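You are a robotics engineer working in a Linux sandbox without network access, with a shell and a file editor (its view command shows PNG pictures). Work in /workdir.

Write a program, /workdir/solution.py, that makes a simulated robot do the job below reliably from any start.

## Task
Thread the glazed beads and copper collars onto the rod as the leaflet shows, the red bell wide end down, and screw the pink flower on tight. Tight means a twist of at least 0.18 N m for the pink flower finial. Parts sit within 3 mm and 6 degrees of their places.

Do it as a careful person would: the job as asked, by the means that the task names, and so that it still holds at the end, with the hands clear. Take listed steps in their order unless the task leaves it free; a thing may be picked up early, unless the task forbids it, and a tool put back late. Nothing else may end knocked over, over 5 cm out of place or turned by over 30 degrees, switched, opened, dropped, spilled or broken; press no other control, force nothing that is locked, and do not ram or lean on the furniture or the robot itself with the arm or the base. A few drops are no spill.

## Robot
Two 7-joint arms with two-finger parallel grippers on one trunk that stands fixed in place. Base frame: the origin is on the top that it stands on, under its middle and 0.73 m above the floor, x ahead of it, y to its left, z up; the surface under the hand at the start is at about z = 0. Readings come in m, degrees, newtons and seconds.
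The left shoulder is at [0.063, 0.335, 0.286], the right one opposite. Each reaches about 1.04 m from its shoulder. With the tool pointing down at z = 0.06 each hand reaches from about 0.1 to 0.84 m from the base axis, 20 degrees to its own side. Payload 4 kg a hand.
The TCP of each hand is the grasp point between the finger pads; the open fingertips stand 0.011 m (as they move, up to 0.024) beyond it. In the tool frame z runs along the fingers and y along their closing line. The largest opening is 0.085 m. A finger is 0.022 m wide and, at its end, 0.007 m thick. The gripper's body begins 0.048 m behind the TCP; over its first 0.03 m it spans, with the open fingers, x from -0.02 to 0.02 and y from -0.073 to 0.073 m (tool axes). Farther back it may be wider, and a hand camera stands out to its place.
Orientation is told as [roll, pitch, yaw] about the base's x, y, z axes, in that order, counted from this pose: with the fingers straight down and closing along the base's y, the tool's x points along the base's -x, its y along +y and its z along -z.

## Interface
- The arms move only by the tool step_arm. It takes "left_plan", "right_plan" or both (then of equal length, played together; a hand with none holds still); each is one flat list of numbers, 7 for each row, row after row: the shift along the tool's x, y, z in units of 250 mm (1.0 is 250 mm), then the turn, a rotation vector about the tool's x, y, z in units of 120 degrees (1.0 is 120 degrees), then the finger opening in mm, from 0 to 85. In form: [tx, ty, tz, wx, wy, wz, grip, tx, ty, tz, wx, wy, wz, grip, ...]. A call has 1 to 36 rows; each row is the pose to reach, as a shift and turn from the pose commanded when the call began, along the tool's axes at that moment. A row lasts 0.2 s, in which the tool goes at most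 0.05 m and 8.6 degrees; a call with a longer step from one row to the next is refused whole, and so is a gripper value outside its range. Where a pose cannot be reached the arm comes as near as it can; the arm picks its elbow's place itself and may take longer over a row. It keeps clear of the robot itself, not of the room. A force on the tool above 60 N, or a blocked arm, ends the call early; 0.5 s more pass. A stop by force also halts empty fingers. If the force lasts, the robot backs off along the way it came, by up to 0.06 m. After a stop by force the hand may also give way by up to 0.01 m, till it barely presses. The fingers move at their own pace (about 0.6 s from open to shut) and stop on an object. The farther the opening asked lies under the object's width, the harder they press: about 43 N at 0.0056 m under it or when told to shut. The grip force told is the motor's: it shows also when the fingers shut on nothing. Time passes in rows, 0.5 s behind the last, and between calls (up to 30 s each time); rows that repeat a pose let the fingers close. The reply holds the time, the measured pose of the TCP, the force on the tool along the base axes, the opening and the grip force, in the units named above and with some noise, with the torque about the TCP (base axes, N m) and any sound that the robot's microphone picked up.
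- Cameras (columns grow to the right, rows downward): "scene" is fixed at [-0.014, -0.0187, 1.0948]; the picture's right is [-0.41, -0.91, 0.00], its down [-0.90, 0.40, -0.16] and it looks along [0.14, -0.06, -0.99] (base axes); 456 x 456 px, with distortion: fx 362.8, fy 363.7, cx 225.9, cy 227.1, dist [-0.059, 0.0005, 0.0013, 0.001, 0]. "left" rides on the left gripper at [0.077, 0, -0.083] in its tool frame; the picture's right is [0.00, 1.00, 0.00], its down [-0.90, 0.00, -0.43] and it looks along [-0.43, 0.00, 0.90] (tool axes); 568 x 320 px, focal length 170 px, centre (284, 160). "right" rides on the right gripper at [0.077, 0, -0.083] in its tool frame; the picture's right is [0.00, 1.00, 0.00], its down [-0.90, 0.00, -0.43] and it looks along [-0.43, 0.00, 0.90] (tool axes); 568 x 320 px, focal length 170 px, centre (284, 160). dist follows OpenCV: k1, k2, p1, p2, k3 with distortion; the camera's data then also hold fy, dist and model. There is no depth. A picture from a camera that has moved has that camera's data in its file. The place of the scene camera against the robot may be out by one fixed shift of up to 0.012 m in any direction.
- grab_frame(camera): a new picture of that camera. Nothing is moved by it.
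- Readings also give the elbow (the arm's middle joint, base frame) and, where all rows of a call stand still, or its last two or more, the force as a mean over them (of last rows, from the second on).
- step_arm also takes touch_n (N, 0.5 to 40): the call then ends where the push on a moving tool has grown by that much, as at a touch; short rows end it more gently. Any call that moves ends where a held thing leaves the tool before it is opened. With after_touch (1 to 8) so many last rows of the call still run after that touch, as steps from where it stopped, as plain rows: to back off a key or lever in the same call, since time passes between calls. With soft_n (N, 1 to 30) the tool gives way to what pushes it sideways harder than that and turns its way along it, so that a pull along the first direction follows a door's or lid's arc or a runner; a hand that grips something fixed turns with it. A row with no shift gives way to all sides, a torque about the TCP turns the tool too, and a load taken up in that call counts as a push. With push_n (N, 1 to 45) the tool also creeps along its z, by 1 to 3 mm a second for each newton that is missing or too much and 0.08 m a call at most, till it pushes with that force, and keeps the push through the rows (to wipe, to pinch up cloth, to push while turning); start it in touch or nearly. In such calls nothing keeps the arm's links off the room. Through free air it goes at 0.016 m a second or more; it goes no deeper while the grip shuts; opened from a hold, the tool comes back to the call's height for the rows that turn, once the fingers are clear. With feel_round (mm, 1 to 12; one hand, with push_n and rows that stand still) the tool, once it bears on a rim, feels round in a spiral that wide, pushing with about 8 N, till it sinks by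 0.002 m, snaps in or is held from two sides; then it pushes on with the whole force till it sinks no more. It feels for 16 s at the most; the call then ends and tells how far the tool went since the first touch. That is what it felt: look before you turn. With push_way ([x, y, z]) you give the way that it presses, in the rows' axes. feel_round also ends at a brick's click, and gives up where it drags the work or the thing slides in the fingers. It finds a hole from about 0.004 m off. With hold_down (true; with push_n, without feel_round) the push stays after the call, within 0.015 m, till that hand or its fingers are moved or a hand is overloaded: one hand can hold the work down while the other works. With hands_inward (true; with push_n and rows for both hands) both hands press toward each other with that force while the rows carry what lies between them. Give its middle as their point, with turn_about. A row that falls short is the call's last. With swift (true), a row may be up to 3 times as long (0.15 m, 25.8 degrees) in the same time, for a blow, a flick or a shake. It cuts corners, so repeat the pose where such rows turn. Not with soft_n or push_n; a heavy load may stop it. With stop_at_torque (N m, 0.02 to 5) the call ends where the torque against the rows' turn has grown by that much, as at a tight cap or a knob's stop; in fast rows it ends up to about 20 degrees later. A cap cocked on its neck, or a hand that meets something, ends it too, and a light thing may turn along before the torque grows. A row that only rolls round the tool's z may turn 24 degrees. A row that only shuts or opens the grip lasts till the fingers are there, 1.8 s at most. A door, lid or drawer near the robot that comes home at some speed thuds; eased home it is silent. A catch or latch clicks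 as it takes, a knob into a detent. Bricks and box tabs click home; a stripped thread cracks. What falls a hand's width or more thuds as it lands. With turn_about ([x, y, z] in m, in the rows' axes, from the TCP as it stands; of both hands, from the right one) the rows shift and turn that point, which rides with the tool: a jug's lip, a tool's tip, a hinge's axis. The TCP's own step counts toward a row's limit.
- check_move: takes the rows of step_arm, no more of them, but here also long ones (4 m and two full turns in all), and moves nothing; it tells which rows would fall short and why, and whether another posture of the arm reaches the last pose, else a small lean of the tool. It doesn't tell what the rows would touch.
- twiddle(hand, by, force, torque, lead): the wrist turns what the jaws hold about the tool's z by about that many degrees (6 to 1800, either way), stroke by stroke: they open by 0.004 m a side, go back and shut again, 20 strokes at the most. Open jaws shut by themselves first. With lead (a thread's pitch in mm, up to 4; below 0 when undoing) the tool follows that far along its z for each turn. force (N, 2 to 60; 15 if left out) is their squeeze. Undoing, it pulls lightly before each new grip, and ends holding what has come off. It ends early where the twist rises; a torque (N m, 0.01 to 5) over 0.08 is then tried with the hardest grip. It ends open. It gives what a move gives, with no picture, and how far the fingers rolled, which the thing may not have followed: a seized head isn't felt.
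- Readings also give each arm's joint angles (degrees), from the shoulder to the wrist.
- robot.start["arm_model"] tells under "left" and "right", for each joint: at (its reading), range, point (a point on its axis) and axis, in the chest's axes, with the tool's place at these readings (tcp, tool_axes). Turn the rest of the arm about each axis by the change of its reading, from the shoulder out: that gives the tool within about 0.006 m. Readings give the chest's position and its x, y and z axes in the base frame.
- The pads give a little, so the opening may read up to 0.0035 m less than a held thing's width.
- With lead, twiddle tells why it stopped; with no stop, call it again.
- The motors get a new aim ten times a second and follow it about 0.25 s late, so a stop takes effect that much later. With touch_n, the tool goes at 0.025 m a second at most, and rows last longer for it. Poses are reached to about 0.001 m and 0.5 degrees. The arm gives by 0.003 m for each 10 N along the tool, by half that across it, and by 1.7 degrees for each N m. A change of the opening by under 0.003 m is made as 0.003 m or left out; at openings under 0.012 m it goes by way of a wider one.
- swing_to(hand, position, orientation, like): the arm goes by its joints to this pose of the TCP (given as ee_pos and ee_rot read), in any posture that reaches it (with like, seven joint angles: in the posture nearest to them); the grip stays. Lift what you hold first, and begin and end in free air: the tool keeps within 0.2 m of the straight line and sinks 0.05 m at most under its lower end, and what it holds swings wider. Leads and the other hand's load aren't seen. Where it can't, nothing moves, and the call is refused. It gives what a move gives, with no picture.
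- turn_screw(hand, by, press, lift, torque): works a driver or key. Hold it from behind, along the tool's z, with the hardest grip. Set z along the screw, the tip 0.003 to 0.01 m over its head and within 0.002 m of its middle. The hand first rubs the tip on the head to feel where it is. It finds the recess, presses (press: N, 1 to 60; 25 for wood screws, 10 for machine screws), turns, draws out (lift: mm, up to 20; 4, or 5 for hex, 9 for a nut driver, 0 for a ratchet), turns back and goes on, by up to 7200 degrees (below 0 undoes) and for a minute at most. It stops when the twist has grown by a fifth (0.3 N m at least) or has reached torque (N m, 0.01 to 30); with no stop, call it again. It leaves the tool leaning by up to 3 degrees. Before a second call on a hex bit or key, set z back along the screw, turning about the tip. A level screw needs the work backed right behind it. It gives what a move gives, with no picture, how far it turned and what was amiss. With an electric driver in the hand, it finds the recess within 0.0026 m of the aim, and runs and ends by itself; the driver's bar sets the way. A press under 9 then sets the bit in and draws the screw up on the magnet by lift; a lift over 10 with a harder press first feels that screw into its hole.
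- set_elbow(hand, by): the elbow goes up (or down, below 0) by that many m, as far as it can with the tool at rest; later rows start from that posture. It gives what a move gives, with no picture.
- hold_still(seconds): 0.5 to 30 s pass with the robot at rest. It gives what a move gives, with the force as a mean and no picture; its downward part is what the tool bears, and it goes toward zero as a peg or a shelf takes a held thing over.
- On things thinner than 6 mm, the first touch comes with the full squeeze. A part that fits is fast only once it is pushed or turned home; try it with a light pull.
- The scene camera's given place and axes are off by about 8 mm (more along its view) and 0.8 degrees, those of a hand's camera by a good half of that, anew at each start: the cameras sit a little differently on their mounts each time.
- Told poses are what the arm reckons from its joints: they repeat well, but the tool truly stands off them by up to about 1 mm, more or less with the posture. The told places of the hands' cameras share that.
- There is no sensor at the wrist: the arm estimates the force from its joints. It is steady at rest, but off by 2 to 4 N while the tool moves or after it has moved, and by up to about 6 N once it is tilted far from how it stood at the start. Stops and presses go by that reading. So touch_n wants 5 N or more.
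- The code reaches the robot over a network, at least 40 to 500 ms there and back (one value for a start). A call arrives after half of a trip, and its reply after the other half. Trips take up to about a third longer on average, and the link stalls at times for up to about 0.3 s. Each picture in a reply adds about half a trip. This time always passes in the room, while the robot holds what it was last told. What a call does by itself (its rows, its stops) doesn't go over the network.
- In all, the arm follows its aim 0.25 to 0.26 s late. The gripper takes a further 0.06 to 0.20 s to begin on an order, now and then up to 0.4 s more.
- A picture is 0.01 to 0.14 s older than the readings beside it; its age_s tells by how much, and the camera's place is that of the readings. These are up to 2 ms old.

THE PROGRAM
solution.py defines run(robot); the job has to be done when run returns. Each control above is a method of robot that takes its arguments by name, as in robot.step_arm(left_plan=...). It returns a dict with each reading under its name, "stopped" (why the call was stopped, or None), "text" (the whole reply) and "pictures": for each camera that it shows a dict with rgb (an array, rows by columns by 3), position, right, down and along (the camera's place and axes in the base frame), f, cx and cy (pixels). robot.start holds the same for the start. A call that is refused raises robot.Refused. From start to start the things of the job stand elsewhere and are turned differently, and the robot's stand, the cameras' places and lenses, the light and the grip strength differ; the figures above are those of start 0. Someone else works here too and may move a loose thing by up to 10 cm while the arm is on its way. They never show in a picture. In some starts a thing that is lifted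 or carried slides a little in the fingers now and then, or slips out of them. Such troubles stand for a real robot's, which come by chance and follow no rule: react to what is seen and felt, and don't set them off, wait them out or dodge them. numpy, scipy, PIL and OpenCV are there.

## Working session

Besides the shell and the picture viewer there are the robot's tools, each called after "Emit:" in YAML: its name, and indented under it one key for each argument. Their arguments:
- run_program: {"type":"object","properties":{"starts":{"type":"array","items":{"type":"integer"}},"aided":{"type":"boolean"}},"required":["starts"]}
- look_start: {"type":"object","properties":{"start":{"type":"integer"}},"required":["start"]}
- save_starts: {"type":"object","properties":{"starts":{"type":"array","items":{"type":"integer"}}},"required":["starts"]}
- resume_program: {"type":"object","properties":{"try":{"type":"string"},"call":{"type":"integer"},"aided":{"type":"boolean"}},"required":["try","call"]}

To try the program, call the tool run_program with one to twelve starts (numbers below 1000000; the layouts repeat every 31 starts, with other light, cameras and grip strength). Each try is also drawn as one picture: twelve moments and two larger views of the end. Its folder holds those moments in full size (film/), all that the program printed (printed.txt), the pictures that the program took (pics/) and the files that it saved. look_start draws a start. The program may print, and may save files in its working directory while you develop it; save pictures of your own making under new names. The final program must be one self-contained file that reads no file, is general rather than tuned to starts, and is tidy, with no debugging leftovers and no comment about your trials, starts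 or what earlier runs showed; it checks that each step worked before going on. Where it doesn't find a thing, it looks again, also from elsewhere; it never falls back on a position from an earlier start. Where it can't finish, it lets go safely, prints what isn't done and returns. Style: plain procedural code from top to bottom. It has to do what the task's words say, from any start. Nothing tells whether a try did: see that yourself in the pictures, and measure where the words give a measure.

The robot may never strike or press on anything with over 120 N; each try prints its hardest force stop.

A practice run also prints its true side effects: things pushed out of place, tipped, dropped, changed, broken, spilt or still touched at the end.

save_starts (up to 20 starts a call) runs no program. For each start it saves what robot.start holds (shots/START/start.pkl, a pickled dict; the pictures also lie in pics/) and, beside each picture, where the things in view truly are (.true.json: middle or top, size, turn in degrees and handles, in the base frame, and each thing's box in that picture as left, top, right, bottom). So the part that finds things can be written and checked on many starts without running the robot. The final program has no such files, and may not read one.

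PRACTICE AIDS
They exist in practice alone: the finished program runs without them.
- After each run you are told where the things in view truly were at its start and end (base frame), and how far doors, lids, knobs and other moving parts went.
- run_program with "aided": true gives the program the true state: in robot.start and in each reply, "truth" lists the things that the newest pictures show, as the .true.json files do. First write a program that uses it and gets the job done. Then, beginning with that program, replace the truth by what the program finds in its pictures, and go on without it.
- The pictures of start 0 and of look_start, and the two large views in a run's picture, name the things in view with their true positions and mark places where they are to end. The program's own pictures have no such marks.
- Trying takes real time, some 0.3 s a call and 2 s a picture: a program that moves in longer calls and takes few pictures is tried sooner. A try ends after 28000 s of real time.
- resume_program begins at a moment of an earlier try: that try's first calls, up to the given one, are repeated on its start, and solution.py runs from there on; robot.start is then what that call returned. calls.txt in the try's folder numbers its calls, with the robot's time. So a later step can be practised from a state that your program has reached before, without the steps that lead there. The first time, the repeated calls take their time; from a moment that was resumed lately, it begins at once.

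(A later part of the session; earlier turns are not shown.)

View /workdir/work/scenes0.png

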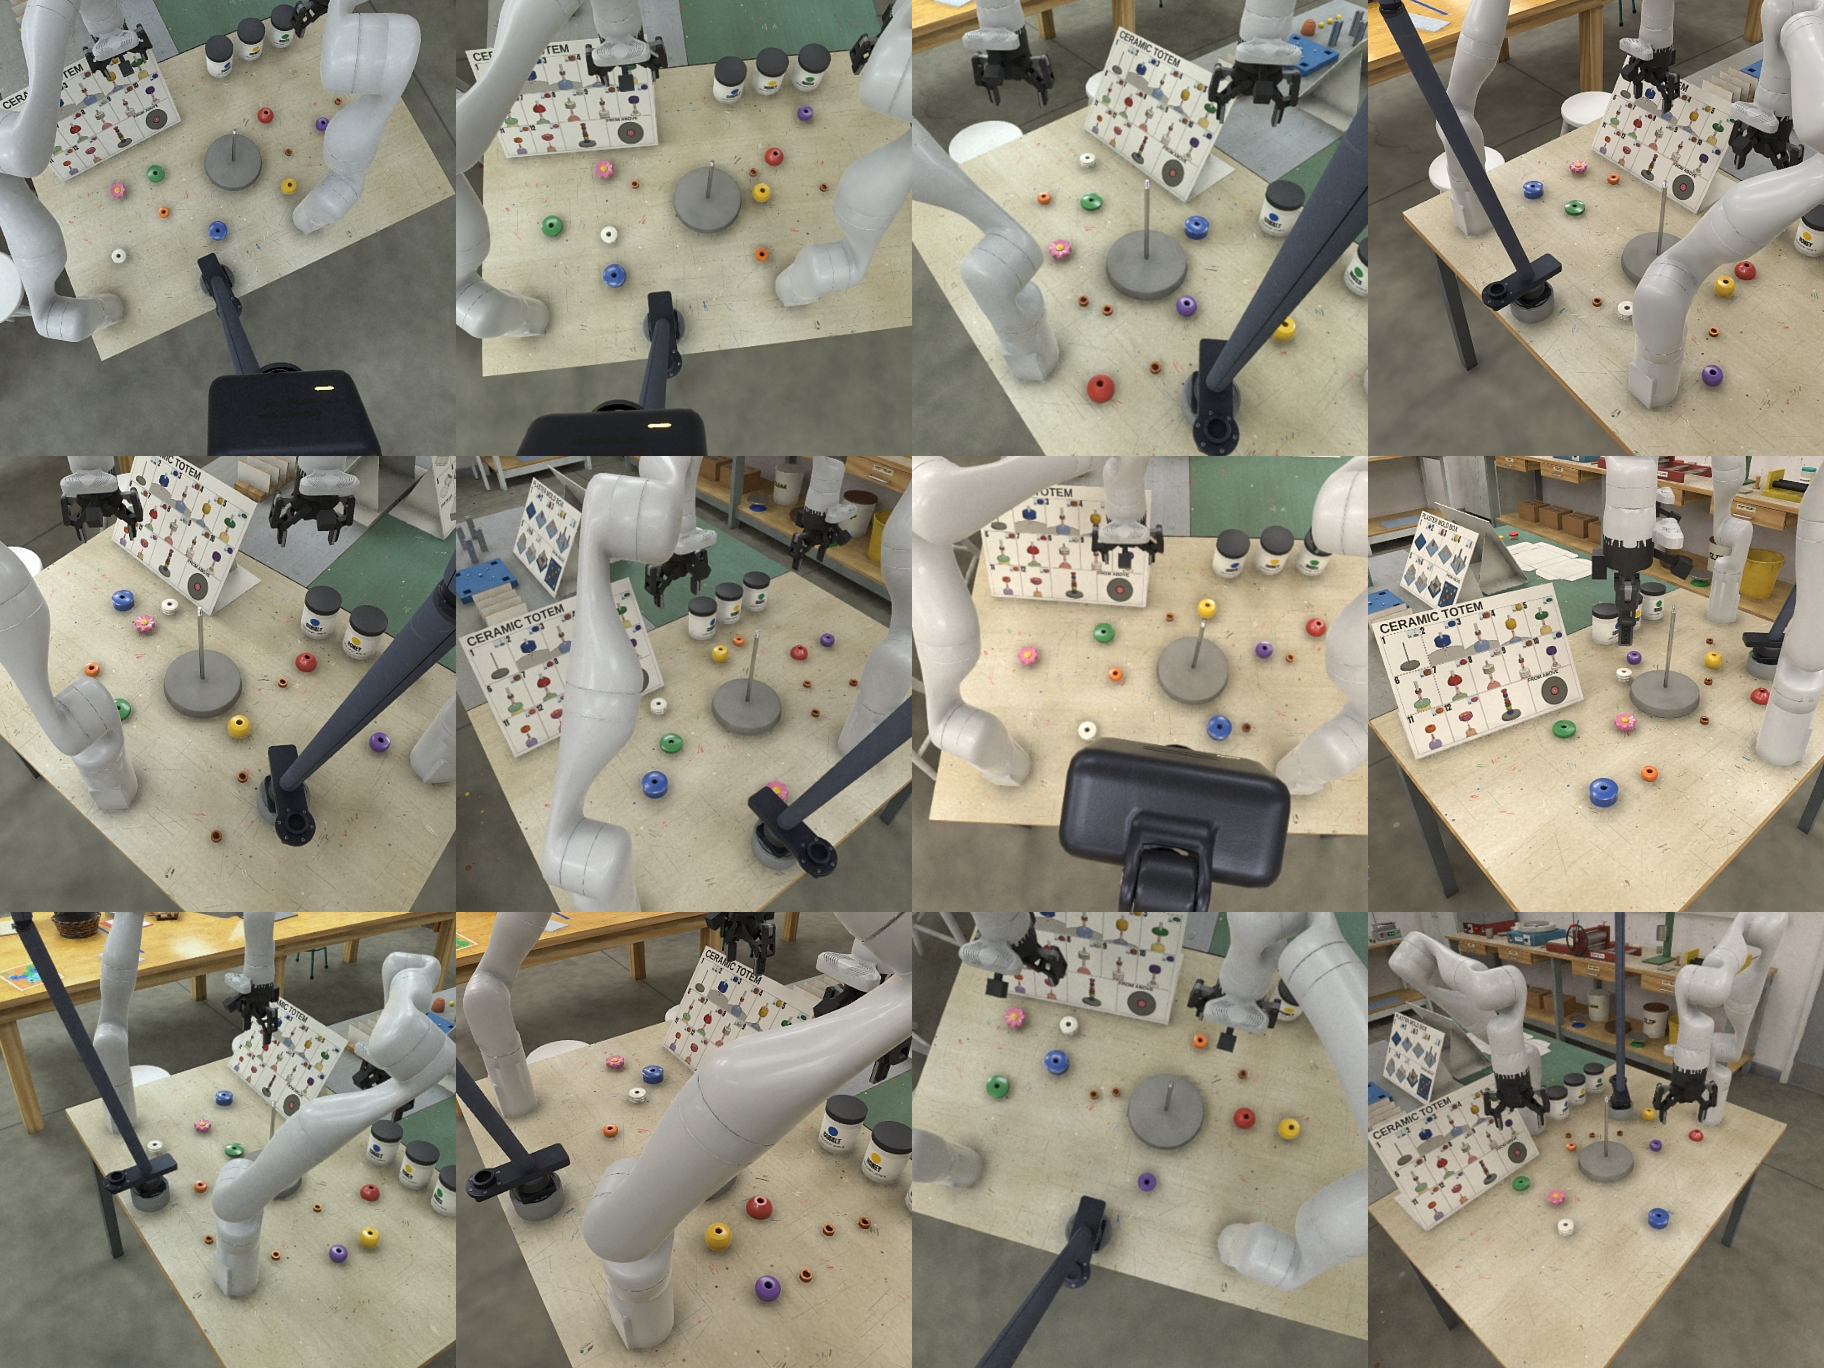

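View /workdir/work/scenes1.png

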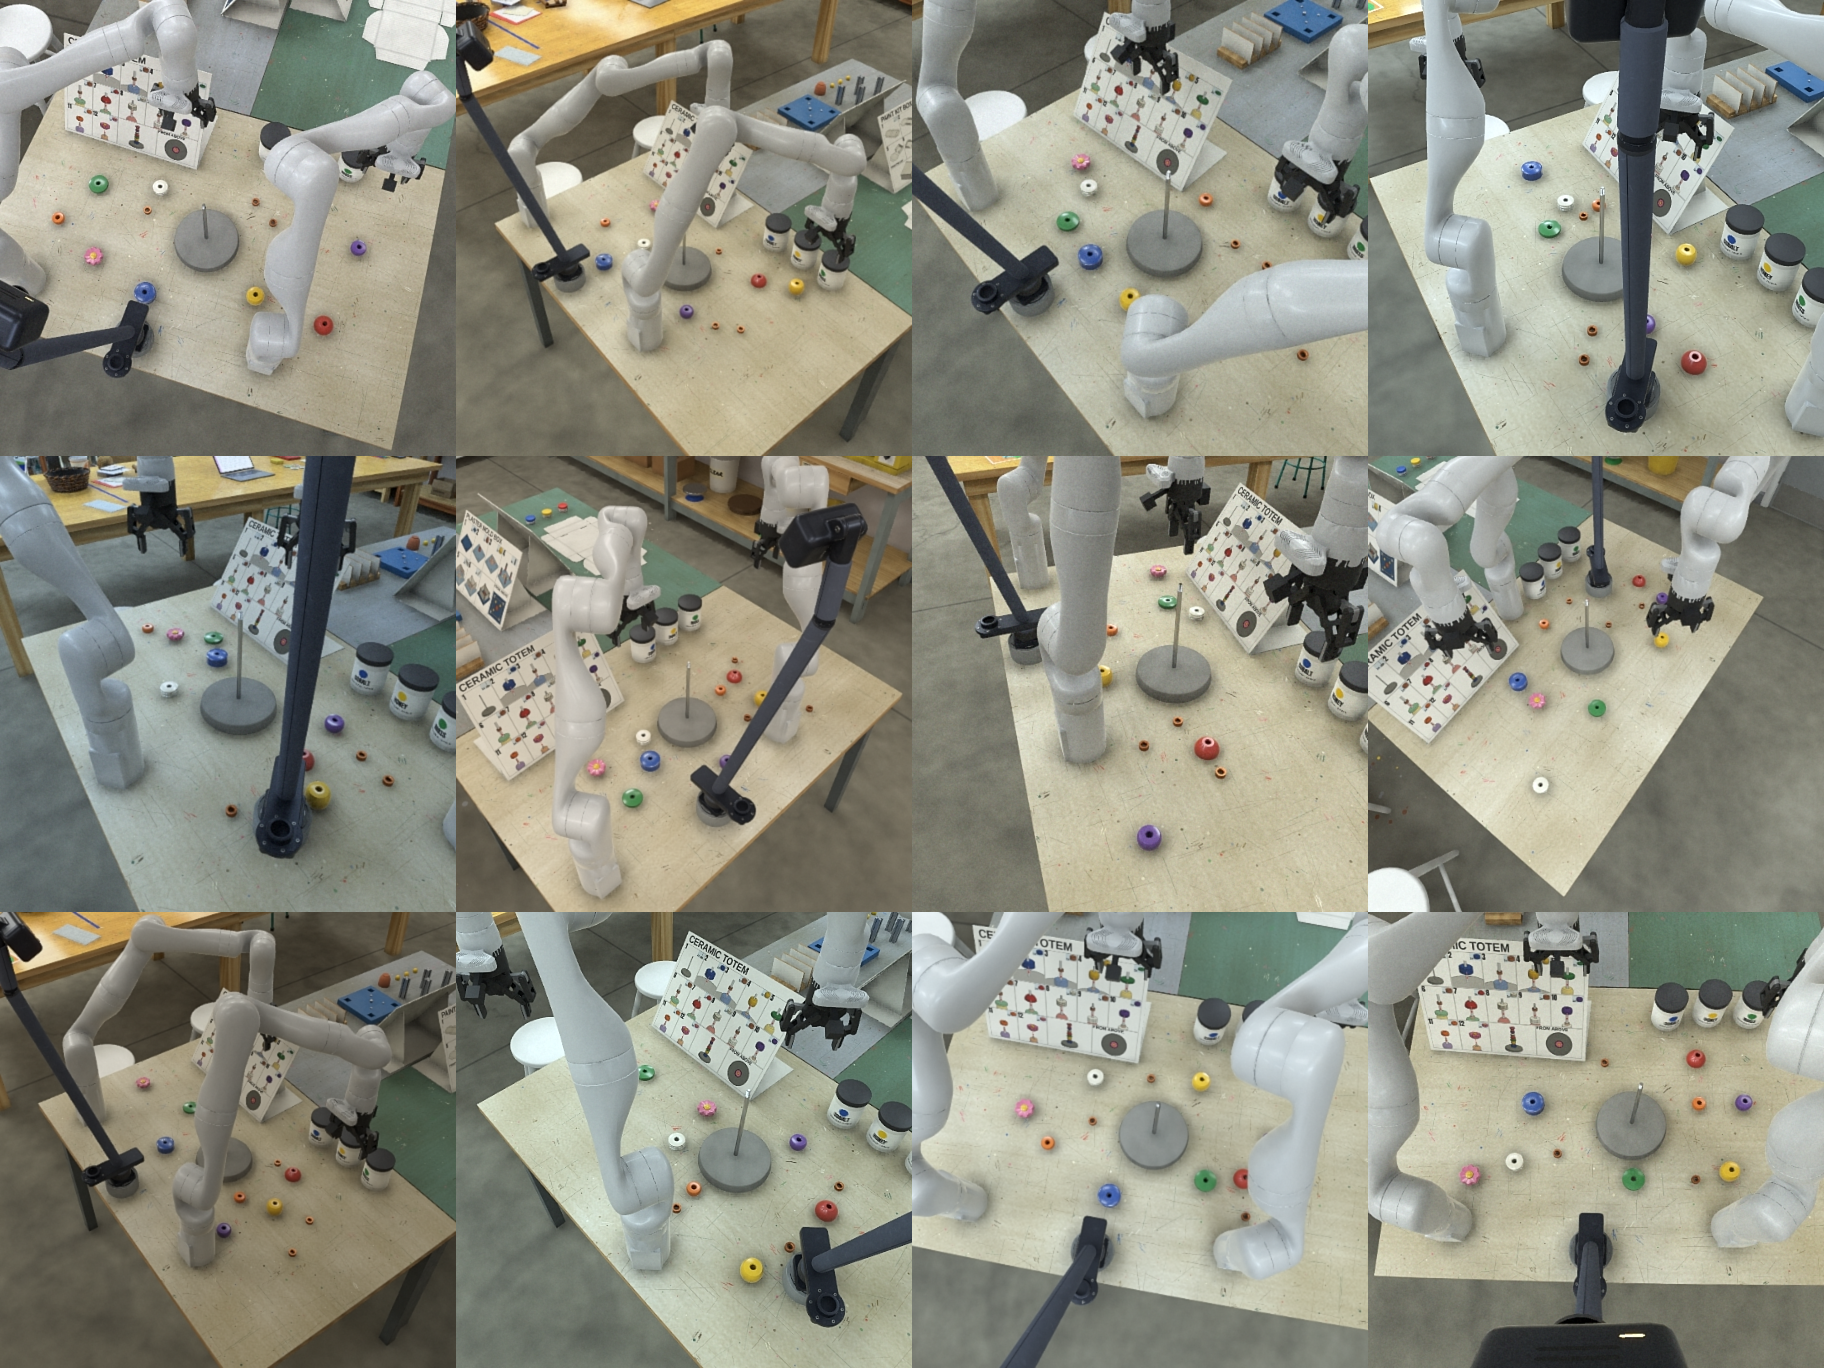

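```bash
cd /workdir; cat > work/lay.py <<'E'
import pickle, json, numpy as np, cv2
allt={}
for i in range(33):
    th=[]
    for c in ['scene','left','right']:
        for o in json.load(open(f'shots/{i}/pics/000_{c}.true.json'))['things']:
            if not any(p['name']==o['name'] and p['centre']==o['centre'] for p in th): th.append(o)
    allt[i]=th
    b=[o for o in th if o['name']=='totem base']
    l=[o for o in th if o['name']=='totem leaflet']
    parts=[o for o in th if 'bead' in o['name'] or 'collar' in o['name'] or 'finial' in o['name']]
    P=np.array([o['centre'][:2] for o in parts])
    D=np.linalg.norm(P[:,None]-P[None],axis=2)+np.eye(len(P))*9
    R=np.array([o['size'][0]/2 for o in parts])
    G=D-R[:,None]-R[None]
    print(i,len(parts),'base',b[0]['centre'] if b else None,b[0]['yaw'] if b else None,'leaf',l[0]['centre'],l[0]['yaw'],'mingap %.3f'%G.min(), 'basegap %.3f'%((np.linalg.norm(P-b[0]['centre'][:2],axis=1)-R-0.09).min() if b else -1), 'tilts',set(o['tilt'] for o in parts), 'min r0 %.3f'%np.linalg.norm(P,axis=1).min(), 'minsh %.3f'%min(np.linalg.norm(P-[.06,.33],axis=1).min(),np.linalg.norm(P-[.06,-.33],axis=1).min()))
pickle.dump(allt,open('work/allt.pkl','wb'))
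col={'blue':(200,80,30),'copper':(30,80,150),'yellow':(0,220,240),'green':(40,160,40),'red':(20,20,220),'white':(150,150,150),'purple':(160,40,130),'orange':(0,130,255),'pink':(200,140,255),'glaze':(0,0,0)}
tiles=[]
for i in range(31):
    im=np.full((300,330,3),255,np.uint8)
    f=lambda x,y:(int(165-y*230),int(250-x*230))
    cv2.circle(im,f(0,0),10,(0,0,0),-1)
    for y in (.33,-.33): cv2.circle(im,f(.06,y),11,(0,0,0),1)
    for o in allt[i]:
        n=o['name'].split()[0]
        if n in col: cv2.circle(im,f(*o['centre'][:2]),int(o['size'][0]*115)+1,col[n],-1)
        elif 'base' in o['name']: cv2.circle(im,f(*o['centre'][:2]),int(o['size'][0]*115),(100,100,100),2)
        else:
            a=np.radians(o['yaw']);u=np.array([np.cos(a),np.sin(a)]);v=np.array([-u[1],u[0]]);c=np.array(o['centre'][:2])
            pts=np.array([f(*(c+u*s*.21+v*t*.0965)) for s,t in((1,1),(1,-1),(-1,-1),(-1,1))]);cv2.polylines(im,[pts],True,(0,0,0))
    cv2.putText(im,str(i),(5,20),0,.7,(0,0,0),2); cv2.rectangle(im,(0,0),(329,299),(200,200,200))
    tiles.append(im)
while len(tiles)<36: tiles.append(np.full((300,330,3),255,np.uint8))
cv2.imwrite('work/lay.png',np.vstack([np.hstack(tiles[r*6:r*6+6]) for r in range(6)]))
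E
python3 work/lay.py
```

```text
0 10 base [0.31, -0.195, 0.128] -90.0 leaf [0.588, 0.111, 0.133] -86.0 mingap 0.069 basegap 0.073 tilts {0} min r0 0.148 minsh 0.108
1 11 base [0.31, -0.145, 0.128] -90.0 leaf [0.587, 0.174, 0.133] -92.0 mingap 0.030 basegap 0.028 tilts {0} min r0 0.176 minsh 0.111
2 11 base [0.293, 0.138, 0.128] -135.0 leaf [0.708, 0.15, 0.133] -133.0 mingap 0.034 basegap 0.024 tilts {0} min r0 0.116 minsh 0.144
3 11 base [0.31, -0.095, 0.128] -90.0 leaf [0.607, 0.174, 0.133] -89.0 mingap 0.037 basegap 0.057 tilts {0} min r0 0.147 minsh 0.117
4 11 base [0.293, 0.138, 0.128] -135.0 leaf [0.726, 0.166, 0.133] -141.0 mingap 0.038 basegap 0.028 tilts {0} min r0 0.093 minsh 0.115
5 11 base [0.31, -0.195, 0.128] -90.0 leaf [0.601, 0.139, 0.133] -91.0 mingap 0.050 basegap 0.076 tilts {0} min r0 0.115 minsh 0.132
6 11 base [0.31, -0.095, 0.128] -90.0 leaf [0.6, 0.23, 0.133] -94.0 mingap 0.029 basegap 0.043 tilts {0} min r0 0.212 minsh 0.152Traceback (most recent call last):
  File "/workdir/work/lay.py", line 16, in <module>
    print(i,len(parts),'base',b[0]['centre'] if b else None,b[0]['yaw'] if b else None,'leaf',l[0]['centre'],l[0]['yaw'],'mingap %.3f'%G.min(), 'basegap %.3f'%((np.linalg.norm(P-b[0]['centre'][:2],axis=1)-R-0.09).min() if b else -1), 'tilts',set(o['tilt'] for o in parts), 'min r0 %.3f'%np.linalg.norm(P,axis=1).min(), 'minsh %.3f'%min(np.linalg.norm(P-[.06,.33],axis=1).min(),np.linalg.norm(P-[.06,-.33],axis=1).min()))
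                                                                                              ~^^^
IndexError: list index out of range
```

View /workdir/work/lay.png

```text
The path /workdir/work/lay.png does not exist. Please provide a valid path.
```

```bash
cd /workdir; sed -i "s/'leaf',l\[0\]\['centre'\],l\[0\]\['yaw'\]/'leaf',(l[0]['centre'],l[0]['yaw']) if l else None/" work/lay.py; python3 work/lay.py
```

```text
0 10 base [0.31, -0.195, 0.128] -90.0 leaf ([0.588, 0.111, 0.133], -86.0) mingap 0.069 basegap 0.073 tilts {0} min r0 0.148 minsh 0.108
1 11 base [0.31, -0.145, 0.128] -90.0 leaf ([0.587, 0.174, 0.133], -92.0) mingap 0.030 basegap 0.028 tilts {0} min r0 0.176 minsh 0.111
2 11 base [0.293, 0.138, 0.128] -135.0 leaf ([0.708, 0.15, 0.133], -133.0) mingap 0.034 basegap 0.024 tilts {0} min r0 0.116 minsh 0.144
3 11 base [0.31, -0.095, 0.128] -90.0 leaf ([0.607, 0.174, 0.133], -89.0) mingap 0.037 basegap 0.057 tilts {0} min r0 0.147 minsh 0.117
4 11 base [0.293, 0.138, 0.128] -135.0 leaf ([0.726, 0.166, 0.133], -141.0) mingap 0.038 basegap 0.028 tilts {0} min r0 0.093 minsh 0.115
5 11 base [0.31, -0.195, 0.128] -90.0 leaf ([0.601, 0.139, 0.133], -91.0) mingap 0.050 basegap 0.076 tilts {0} min r0 0.115 minsh 0.132
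6 11 base [0.31, -0.095, 0.128] -90.0 leaf ([0.6, 0.23, 0.133], -94.0) mingap 0.029 basegap 0.043 tilts {0} min r0 0.212 minsh 0.152
7 11 base [0.293, 0.138, 0.128] -135.0 leaf None mingap 0.050 basegap 0.019 tilts {0} min r0 0.144 minsh 0.174
8 11 base [0.31, -0.095, 0.128] -90.0 leaf ([0.601, 0.234, 0.133], -91.0) mingap 0.045 basegap 0.021 tilts {0} min r0 0.134 minsh 0.109
9 10 base [0.31, -0.095, 0.128] -90.0 leaf ([0.604, 0.169, 0.133], -89.0) mingap 0.045 basegap 0.047 tilts {0} min r0 0.237 minsh 0.194
10 11 base [0.31, -0.095, 0.128] -90.0 leaf ([0.604, 0.17, 0.133], -87.0) mingap 0.032 basegap 0.025 tilts {0} min r0 0.169 minsh 0.205
11 11 base [0.279, -0.081, 0.128] 135.0 leaf ([0.298, -0.514, 0.133], 135.0) mingap 0.041 basegap 0.031 tilts {0} min r0 0.110 minsh 0.138
12 11 base [0.31, -0.095, 0.128] -90.0 leaf ([0.61, 0.208, 0.133], -91.0) mingap 0.044 basegap 0.079 tilts {0} min r0 0.120 minsh 0.151
13 11 base [0.31, -0.195, 0.128] -90.0 leaf ([0.613, 0.099, 0.133], -89.0) mingap 0.054 basegap 0.044 tilts {0} min r0 0.124 minsh 0.143
14 10 base [0.31, -0.095, 0.128] -90.0 leaf ([0.531, 0.21, 0.133], -85.0) mingap 0.047 basegap 0.057 tilts {0} min r0 0.156 minsh 0.195
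15 11 base [0.293, 0.138, 0.128] -135.0 leaf ([0.66, 0.091, 0.133], -134.0) mingap 0.025 basegap 0.029 tilts {0} min r0 0.125 minsh 0.218
16 11 base [0.293, 0.138, 0.128] -135.0 leaf ([0.686, 0.115, 0.133], -134.0) mingap 0.048 basegap 0.065 tilts {0} min r0 0.091 minsh 0.163
17 11 base [0.26, -0.145, 0.128] -90.0 leaf ([0.547, 0.149, 0.133], -88.0) mingap 0.036 basegap 0.029 tilts {0} min r0 0.146 minsh 0.098
18 11 base [0.31, -0.195, 0.128] -90.0 leaf ([0.614, 0.028, 0.133], -90.0) mingap 0.027 basegap 0.046 tilts {0} min r0 0.215 minsh 0.124
19 11 base [0.279, -0.081, 0.128] 135.0 leaf ([0.31, -0.518, 0.133], 138.0) mingap 0.040 basegap 0.033 tilts {0} min r0 0.128 minsh 0.116
20 11 base [0.31, -0.095, 0.128] -90.0 leaf ([0.601, 0.188, 0.133], -89.0) mingap 0.030 basegap 0.050 tilts {0} min r0 0.198 minsh 0.094
21 11 base [0.293, 0.138, 0.128] -135.0 leaf ([0.708, 0.165, 0.133], -136.0) mingap 0.035 basegap 0.022 tilts {0} min r0 0.078 minsh 0.112
22 11 base [0.31, -0.095, 0.128] -90.0 leaf ([0.601, 0.187, 0.133], -91.0) mingap 0.044 basegap 0.056 tilts {0} min r0 0.138 minsh 0.088
23 11 base [0.31, -0.095, 0.128] -90.0 leaf ([0.6, 0.229, 0.133], -94.0) mingap 0.049 basegap 0.021 tilts {0} min r0 0.198 minsh 0.116
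24 11 base [0.31, -0.095, 0.128] -90.0 leaf ([0.561, 0.213, 0.133], -89.0) mingap 0.033 basegap 0.027 tilts {0} min r0 0.159 minsh 0.112
25 11 base [0.293, 0.138, 0.128] -135.0 leaf ([0.679, 0.109, 0.133], -136.0) mingap 0.045 basegap 0.029 tilts {0} min r0 0.117 minsh 0.123
26 10 base [0.293, 0.138, 0.128] -135.0 leaf ([0.709, 0.156, 0.133], -129.0) mingap 0.064 basegap 0.042 tilts {0} min r0 0.116 minsh 0.116
27 9 base [0.21, -0.095, 0.128] -90.0 leaf ([0.487, 0.13, 0.133], -95.0) mingap 0.065 basegap 0.033 tilts {0} min r0 0.115 minsh 0.137
28 10 base [0.21, -0.095, 0.128] -90.0 leaf ([0.499, 0.237, 0.133], -92.0) mingap 0.045 basegap 0.044 tilts {0} min r0 0.152 minsh 0.093
29 11 base [0.31, -0.095, 0.128] -90.0 leaf ([0.607, 0.161, 0.133], -89.0) mingap 0.035 basegap 0.042 tilts {0} min r0 0.196 minsh 0.101
30 10 base [0.31, -0.095, 0.128] -90.0 leaf ([0.578, 0.236, 0.133], -83.0) mingap 0.053 basegap 0.037 tilts {0} min r0 0.116 minsh 0.146
31 11 base [0.31, -0.195, 0.128] -90.0 leaf ([0.588, 0.111, 0.133], -86.0) mingap 0.069 basegap 0.073 tilts {0} min r0 0.148 minsh 0.108
32 11 base [0.31, -0.145, 0.128] -90.0 leaf ([0.587, 0.174, 0.133], -92.0) mingap 0.030 basegap 0.028 tilts {0} min r0 0.176 minsh 0.111
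```

View /workdir/work/lay.png

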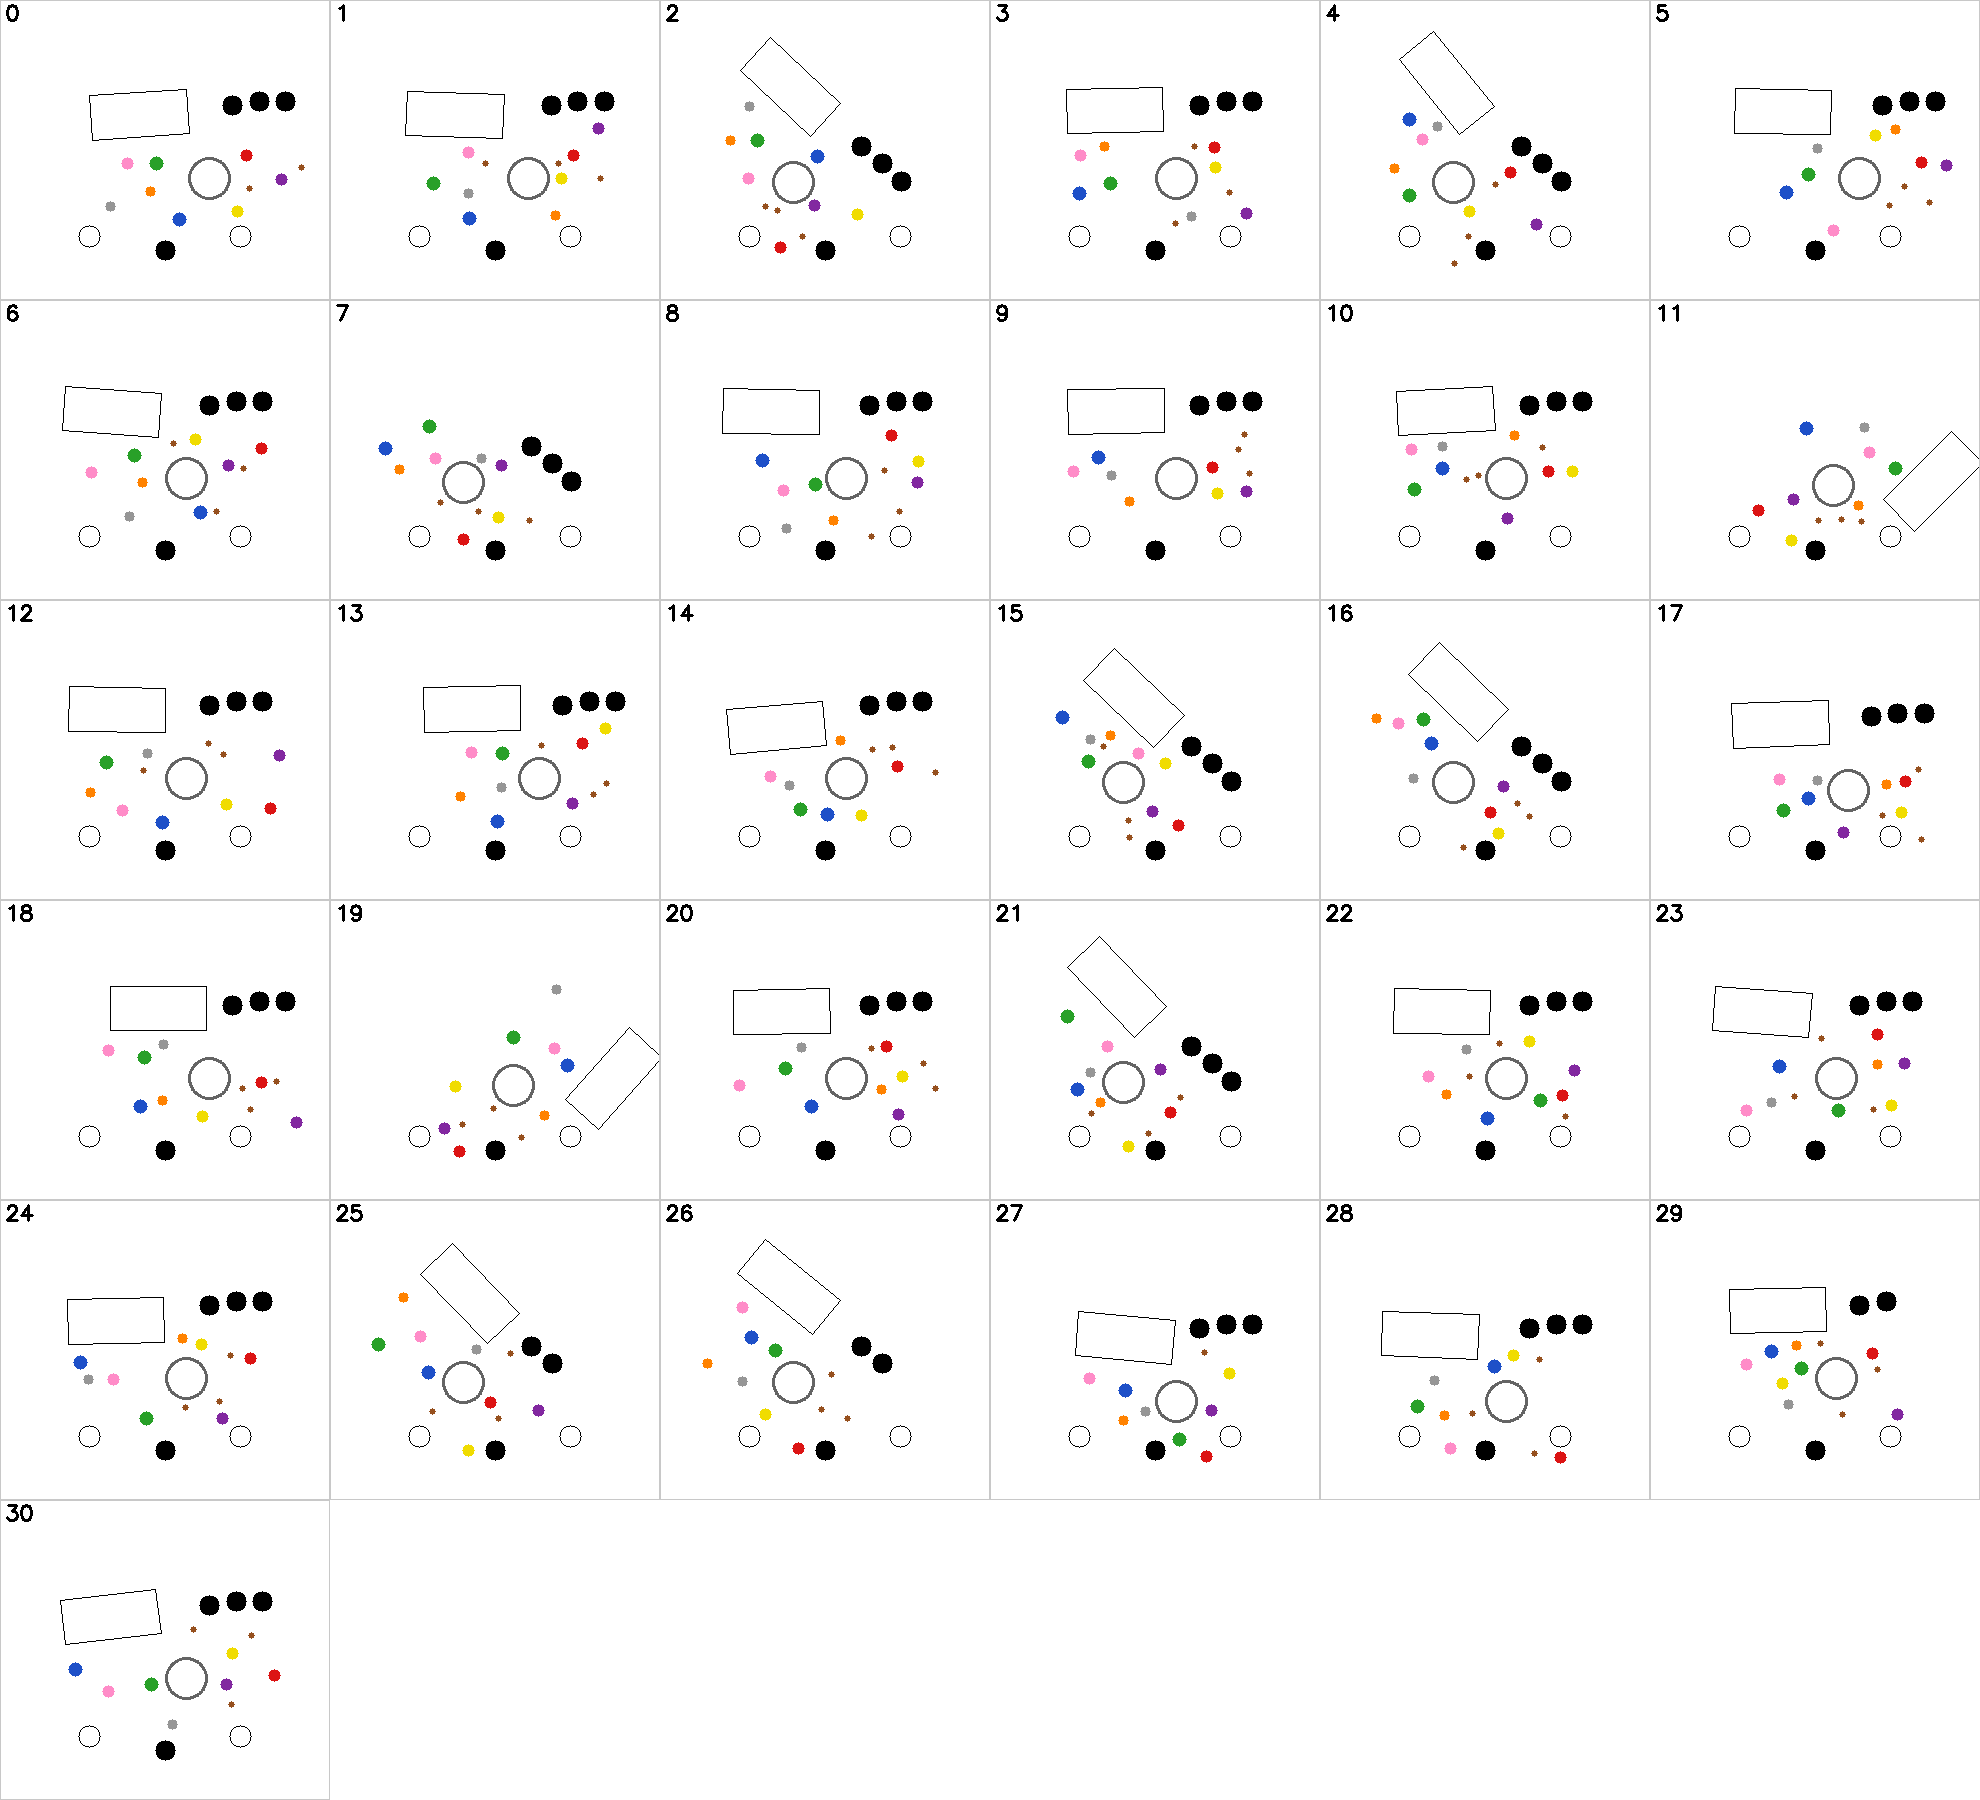

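```bash
cd /workdir; cat > work/lib0.py <<'E'
import numpy as np, cv2, pickle, time
from scipy.spatial.transform import Rotation as Rot
DOWN=np.diag([-1.,1.,-1.])
def rot_of(rpy): return Rot.from_euler('xyz',rpy,degrees=True).as_matrix()@DOWN
def rpy_of(R): return Rot.from_matrix(R@DOWN.T).as_euler('xyz',degrees=True)
class Arm:
    def __init__(s,robot,hand):
        s.r=robot;s.h=hand;s.p=np.array(robot.start[hand+'_ee_pos']);s.R=rot_of(robot.start[hand+'_ee_rot']);s.g=85.
    def rows(s,p,R,g,step=0.04,ang=8.,n=None,hold=0):
        d=s.R.T@(np.array(p)-s.p); w=Rot.from_matrix(s.R.T@R).as_rotvec()
        if n is None: n=int(max(1,np.ceil(np.linalg.norm(d)/step),np.ceil(np.degrees(np.linalg.norm(w))/ang)))
        out=[]
        for i in list(range(1,n+1))+[n]*hold:
            out+= list(d*i/n/0.25)+list(np.degrees(w)*i/n/120)+[g]
        return [float(x) for x in out]
    def go(s,p,R=None,g=None,step=0.04,ang=8.,n=None,hold=0,**kw):
        R=s.R if R is None else R; g=s.g if g is None else g
        r=s.r.step_arm(**{s.h+'_plan':s.rows(p,R,g,step,ang,n,hold)},**kw)
        s.g=g
        s.p=np.array(p,float);s.R=R
        mp=np.array(r[s.h+'_ee_pos']);mR=rot_of(r[s.h+'_ee_rot'])
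        print(s.h,'go',np.round(p,4),np.round(rpy_of(R),1),'->',mp,r[s.h+'_ee_rot'],'F',r[s.h+'_force'],'w',r[s.h+'_width'],r[s.h+'_grasp_force'],r[s.h+'_joint angles'],r['stopped'],'t',r['clock'],list(r.get('pictures',{})))
        if r['stopped'] or np.linalg.norm(mp-s.p)>0.004:
            print(r['text']); s.p=mp;s.R=mR
        return r
def yawR(a,pitch=0,roll=0): return Rot.from_euler('z',a,degrees=True).as_matrix()@rot_of([roll,pitch,0])
E
cat work/lib0.py > solution.py; cat >> solution.py <<'E'
def run(robot):
    L=Arm(robot,'left');Rr=Arm(robot,'right')
    print(robot.start.keys())
    log=[]
    # leaflet of start 0: centre 0.588,0.111
    r=L.go([0.42,0.11,0.33],yawR(0,-20)); print(r['text']); print(r.keys())
    r=robot.grab_frame(camera='left'); print(r['text'], r.keys())
    for y in (0.21,0.11,0.01):
        for z,x in ((0.25,0.47),(0.14,0.40)):
            L.go([x,y,z],yawR(0,-12)); r=robot.grab_frame(camera='left'); log.append(r)
    L.go([0.35,0.1,0.35],yawR(0))
    Rr.go([0.31,-0.195,0.35],yawR(0)); robot.grab_frame(camera='right')
    Rr.go([0.31,-0.195,0.28],yawR(0)); robot.grab_frame(camera='right')
    Rr.go([0.31,-0.195,0.24],yawR(0)); robot.grab_frame(camera='right')
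    Rr.go([0.31,-0.195,0.215],yawR(0)); robot.grab_frame(camera='right')
    Rr.go([0.31,-0.195,0.32],yawR(0))
    Rr.go([0.269,-0.368,0.32],yawR(0))
    Rr.go([0.269,-0.368,0.06],yawR(0)); robot.grab_frame(camera='right')
    Rr.go([0.269,-0.368,0.02],yawR(0)); robot.grab_frame(camera='right')
    Rr.go([0.269,-0.368,0.08],yawR(0))
    Rr.go([0.41,-0.355,0.08],yawR(0)); robot.grab_frame(camera='right')
    Rr.go([0.41,-0.355,0.025],yawR(0)); robot.grab_frame(camera='right')
    Rr.go([0.41,-0.355,0.35],yawR(0))
    print(robot.check_move(right_plan=[0,0,0,0,0,1.4,85]))
    print(robot.check_move(right_plan=[0,0,0,0,0,-1.4,85]))
    print(robot.check_move(right_plan=[1.6,1.4,1.2,0,0,0,85]))
    pickle.dump(log,open('log.pkl','wb'))
E
```

```text
(no output)
```

Emit:
run_program:
  starts: [0]
  aided: true

```text
start 0: the program ran to its end; ended at 45 s after 38 calls; force stops 0; side effects: none; picture: runs/003_start0/film.png
truly, at the start (base frame, m): blue fluted bead middle [0.134, -0.063, 0.014], turned 145.0 degrees; copper collar middle [0.357, -0.592, 0.006], turned 58.0 degrees; yellow round bead middle [0.167, -0.316, 0.019], turned 52.0 degrees; green flat bead middle [0.378, 0.037, 0.008], turned -175.0 degrees; red bell bead middle [0.41, -0.355, 0.014], turned 19.0 degrees; white grooved bead middle [0.189, 0.235, 0.012], turned 23.0 degrees; copper collar middle [0.269, -0.368, 0.006], turned -124.0 degrees; purple barrel bead middle [0.305, -0.505, 0.013], turned -36.0 degrees; orange small bead middle [0.256, 0.062, 0.009], turned 12.0 degrees; pink flower finial middle [0.376, 0.163, 0.013], turned 114.0 degrees; totem leaflet middle [0.588, 0.111, 0.133], turned -86.0 degrees; glaze jar middle [0.645, -0.41, 0.053], turned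 -90.0 degrees; glaze jar middle [0.645, -0.525, 0.053], turned -104.0 degrees; glaze jar middle [0.63, -0.295, 0.053], turned -76.0 degrees; totem base middle [0.31, -0.195, 0.128], turned -90.0 degrees
truly, at the end (base frame, m): blue fluted bead middle [0.134, -0.063, 0.014], turned 145.0 degrees; copper collar middle [0.357, -0.592, 0.006], turned 58.0 degrees; yellow round bead middle [0.167, -0.316, 0.019], turned 52.0 degrees; green flat bead middle [0.378, 0.037, 0.008], turned -175.0 degrees; red bell bead middle [0.41, -0.355, 0.014], turned 19.0 degrees; white grooved bead middle [0.189, 0.235, 0.012], turned 23.0 degrees; copper collar middle [0.269, -0.368, 0.006], turned -124.0 degrees; purple barrel bead middle [0.305, -0.505, 0.013], turned -36.0 degrees; orange small bead middle [0.256, 0.062, 0.009], turned 12.0 degrees; pink flower finial middle [0.376, 0.163, 0.013], turned 114.0 degrees; totem leaflet middle [0.588, 0.111, 0.133], turned -86.0 degrees; glaze jar middle [0.63, -0.295, 0.053], turned -76.0 degrees; totem base middle [0.31, -0.195, 0.128], turned -90.0 degrees; glaze jar middle [0.645, -0.41, 0.053], turned -90.0 degrees; glaze jar middle [0.645, -0.525, 0.053], turned -104.0 degrees
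row 1: the arm would meet the robot's body; short by 0.145 m and 0.0 degrees; no clear posture reaches the last pose from here)", 'right hand would fall short': "row 1 (row 1: the arm would meet the robot's body; short by 0.145 m and 0.0 degrees; no clear posture reaches the last pose from here)", 'truth': [{'name': 'blue fluted bead', 'centre': [0.134, -0.063, 0.014], 'size': [0.056, 0.056, 0.028], 'yaw': 145.0, 'tilt': 0, 'foot_top_z': [0.0, 0.028]}, {'name': 'copper collar', 'centre': [0.357, -0.592, 0.006], 'size': [0.021, 0.021, 0.011], 'yaw': 58.0, 'tilt': 0, 'foot_top_z': [0.0, 0.011]}, {'name': 'yellow round bead', 'centre': [0.167, -0.316, 0.019], 'size': [0.048, 0.048, 0.038], 'yaw': 52.0, 'tilt': 0, 'foot_top_z': [0.0, 0.038]}, {'name': 'green flat bead', 'centre': [0.378, 0.037, 0.008], 'size': [0.056, 0.056, 0.016], 'yaw': -175.0, 'tilt': 0, 'foot_top_z': [0.0, 0.016]}, {'name': 'red bell bead', 'centre': [0.41, -0.355, 0.014], 'size': [0.052, 0.052, 0.028], 'yaw': 19.0, 'tilt': 0, 'foot_top_z': [0.0, 0.028]}, {'name': 'white grooved bead', 'centre': [0.189, 0.235, 0.012], 'size': [0.042, 0.042, 0.024], 'yaw': 23.0, 'tilt': 0, 'foot_top_z': [0.0, 0.024]}, {'name': 'copper collar', 'centre': [0.269, -0.368, 0.006], 'size': [0.021, 0.021, 0.011], 'yaw': -124.0, 'tilt': 0, 'foot_top_z': [0.0, 0.011]}, {'name': 'purple barrel bead', 'centre': [0.305, -0.505, 0.013], 'size': [0.044, 0.044, 0.026], 'yaw': -36.0, 'tilt': 0, 'foot_top_z': [0.0, 0.026]}, {'name': 'orange small bead', 'centre': [0.256, 0.062, 0.009], 'size': [0.036, 0.036, 0.018], 'yaw': 12.0, 'tilt': 0, 'foot_top_z': [0.0, 0.018]}, {'name': 'pink flower finial', 'centre': [0.376, 0.163, 0.013], 'size': [0.051, 0.051, 0.026], 'yaw': 114.0, 'tilt': 0, 'foot_top_z': [0.0, 0.026]}, {'name': 'totem leaflet',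 'centre': [0.588, 0.111, 0.133], 'size': [0.42, 0.193, 0.265], 'yaw': -86.0, 'tilt': 0, 'foot_top_z': [0.0, 0.265]}, {'name': 'glaze jar', 'centre': [0.63, -0.295, 0.053], 'size': [0.086, 0.086, 0.105], 'yaw': -76.0, 'tilt': 0, 'foot_top_z': [0.0, 0.105]}, {'name': 'totem base', 'centre': [0.31, -0.195, 0.128], 'size': [0.18, 0.18, 0.256], 'yaw': -90.0, 'tilt': 0, 'foot_top_z': [0.0, 0.256]}, {'name': 'glaze jar', 'centre': [0.645, -0.41, 0.053], 'size': [0.086, 0.086, 0.105], 'yaw': -90.0, 'tilt': 0, 'foot_top_z': [0.0, 0.105]}, {'name': 'glaze jar', 'centre': [0.645, -0.525, 0.053], 'size': [0.086, 0.086, 0.105], 'yaw': -104.0, 'tilt': 0, 'foot_top_z': [0.0, 0.105]}], 'pictures': {}}
```

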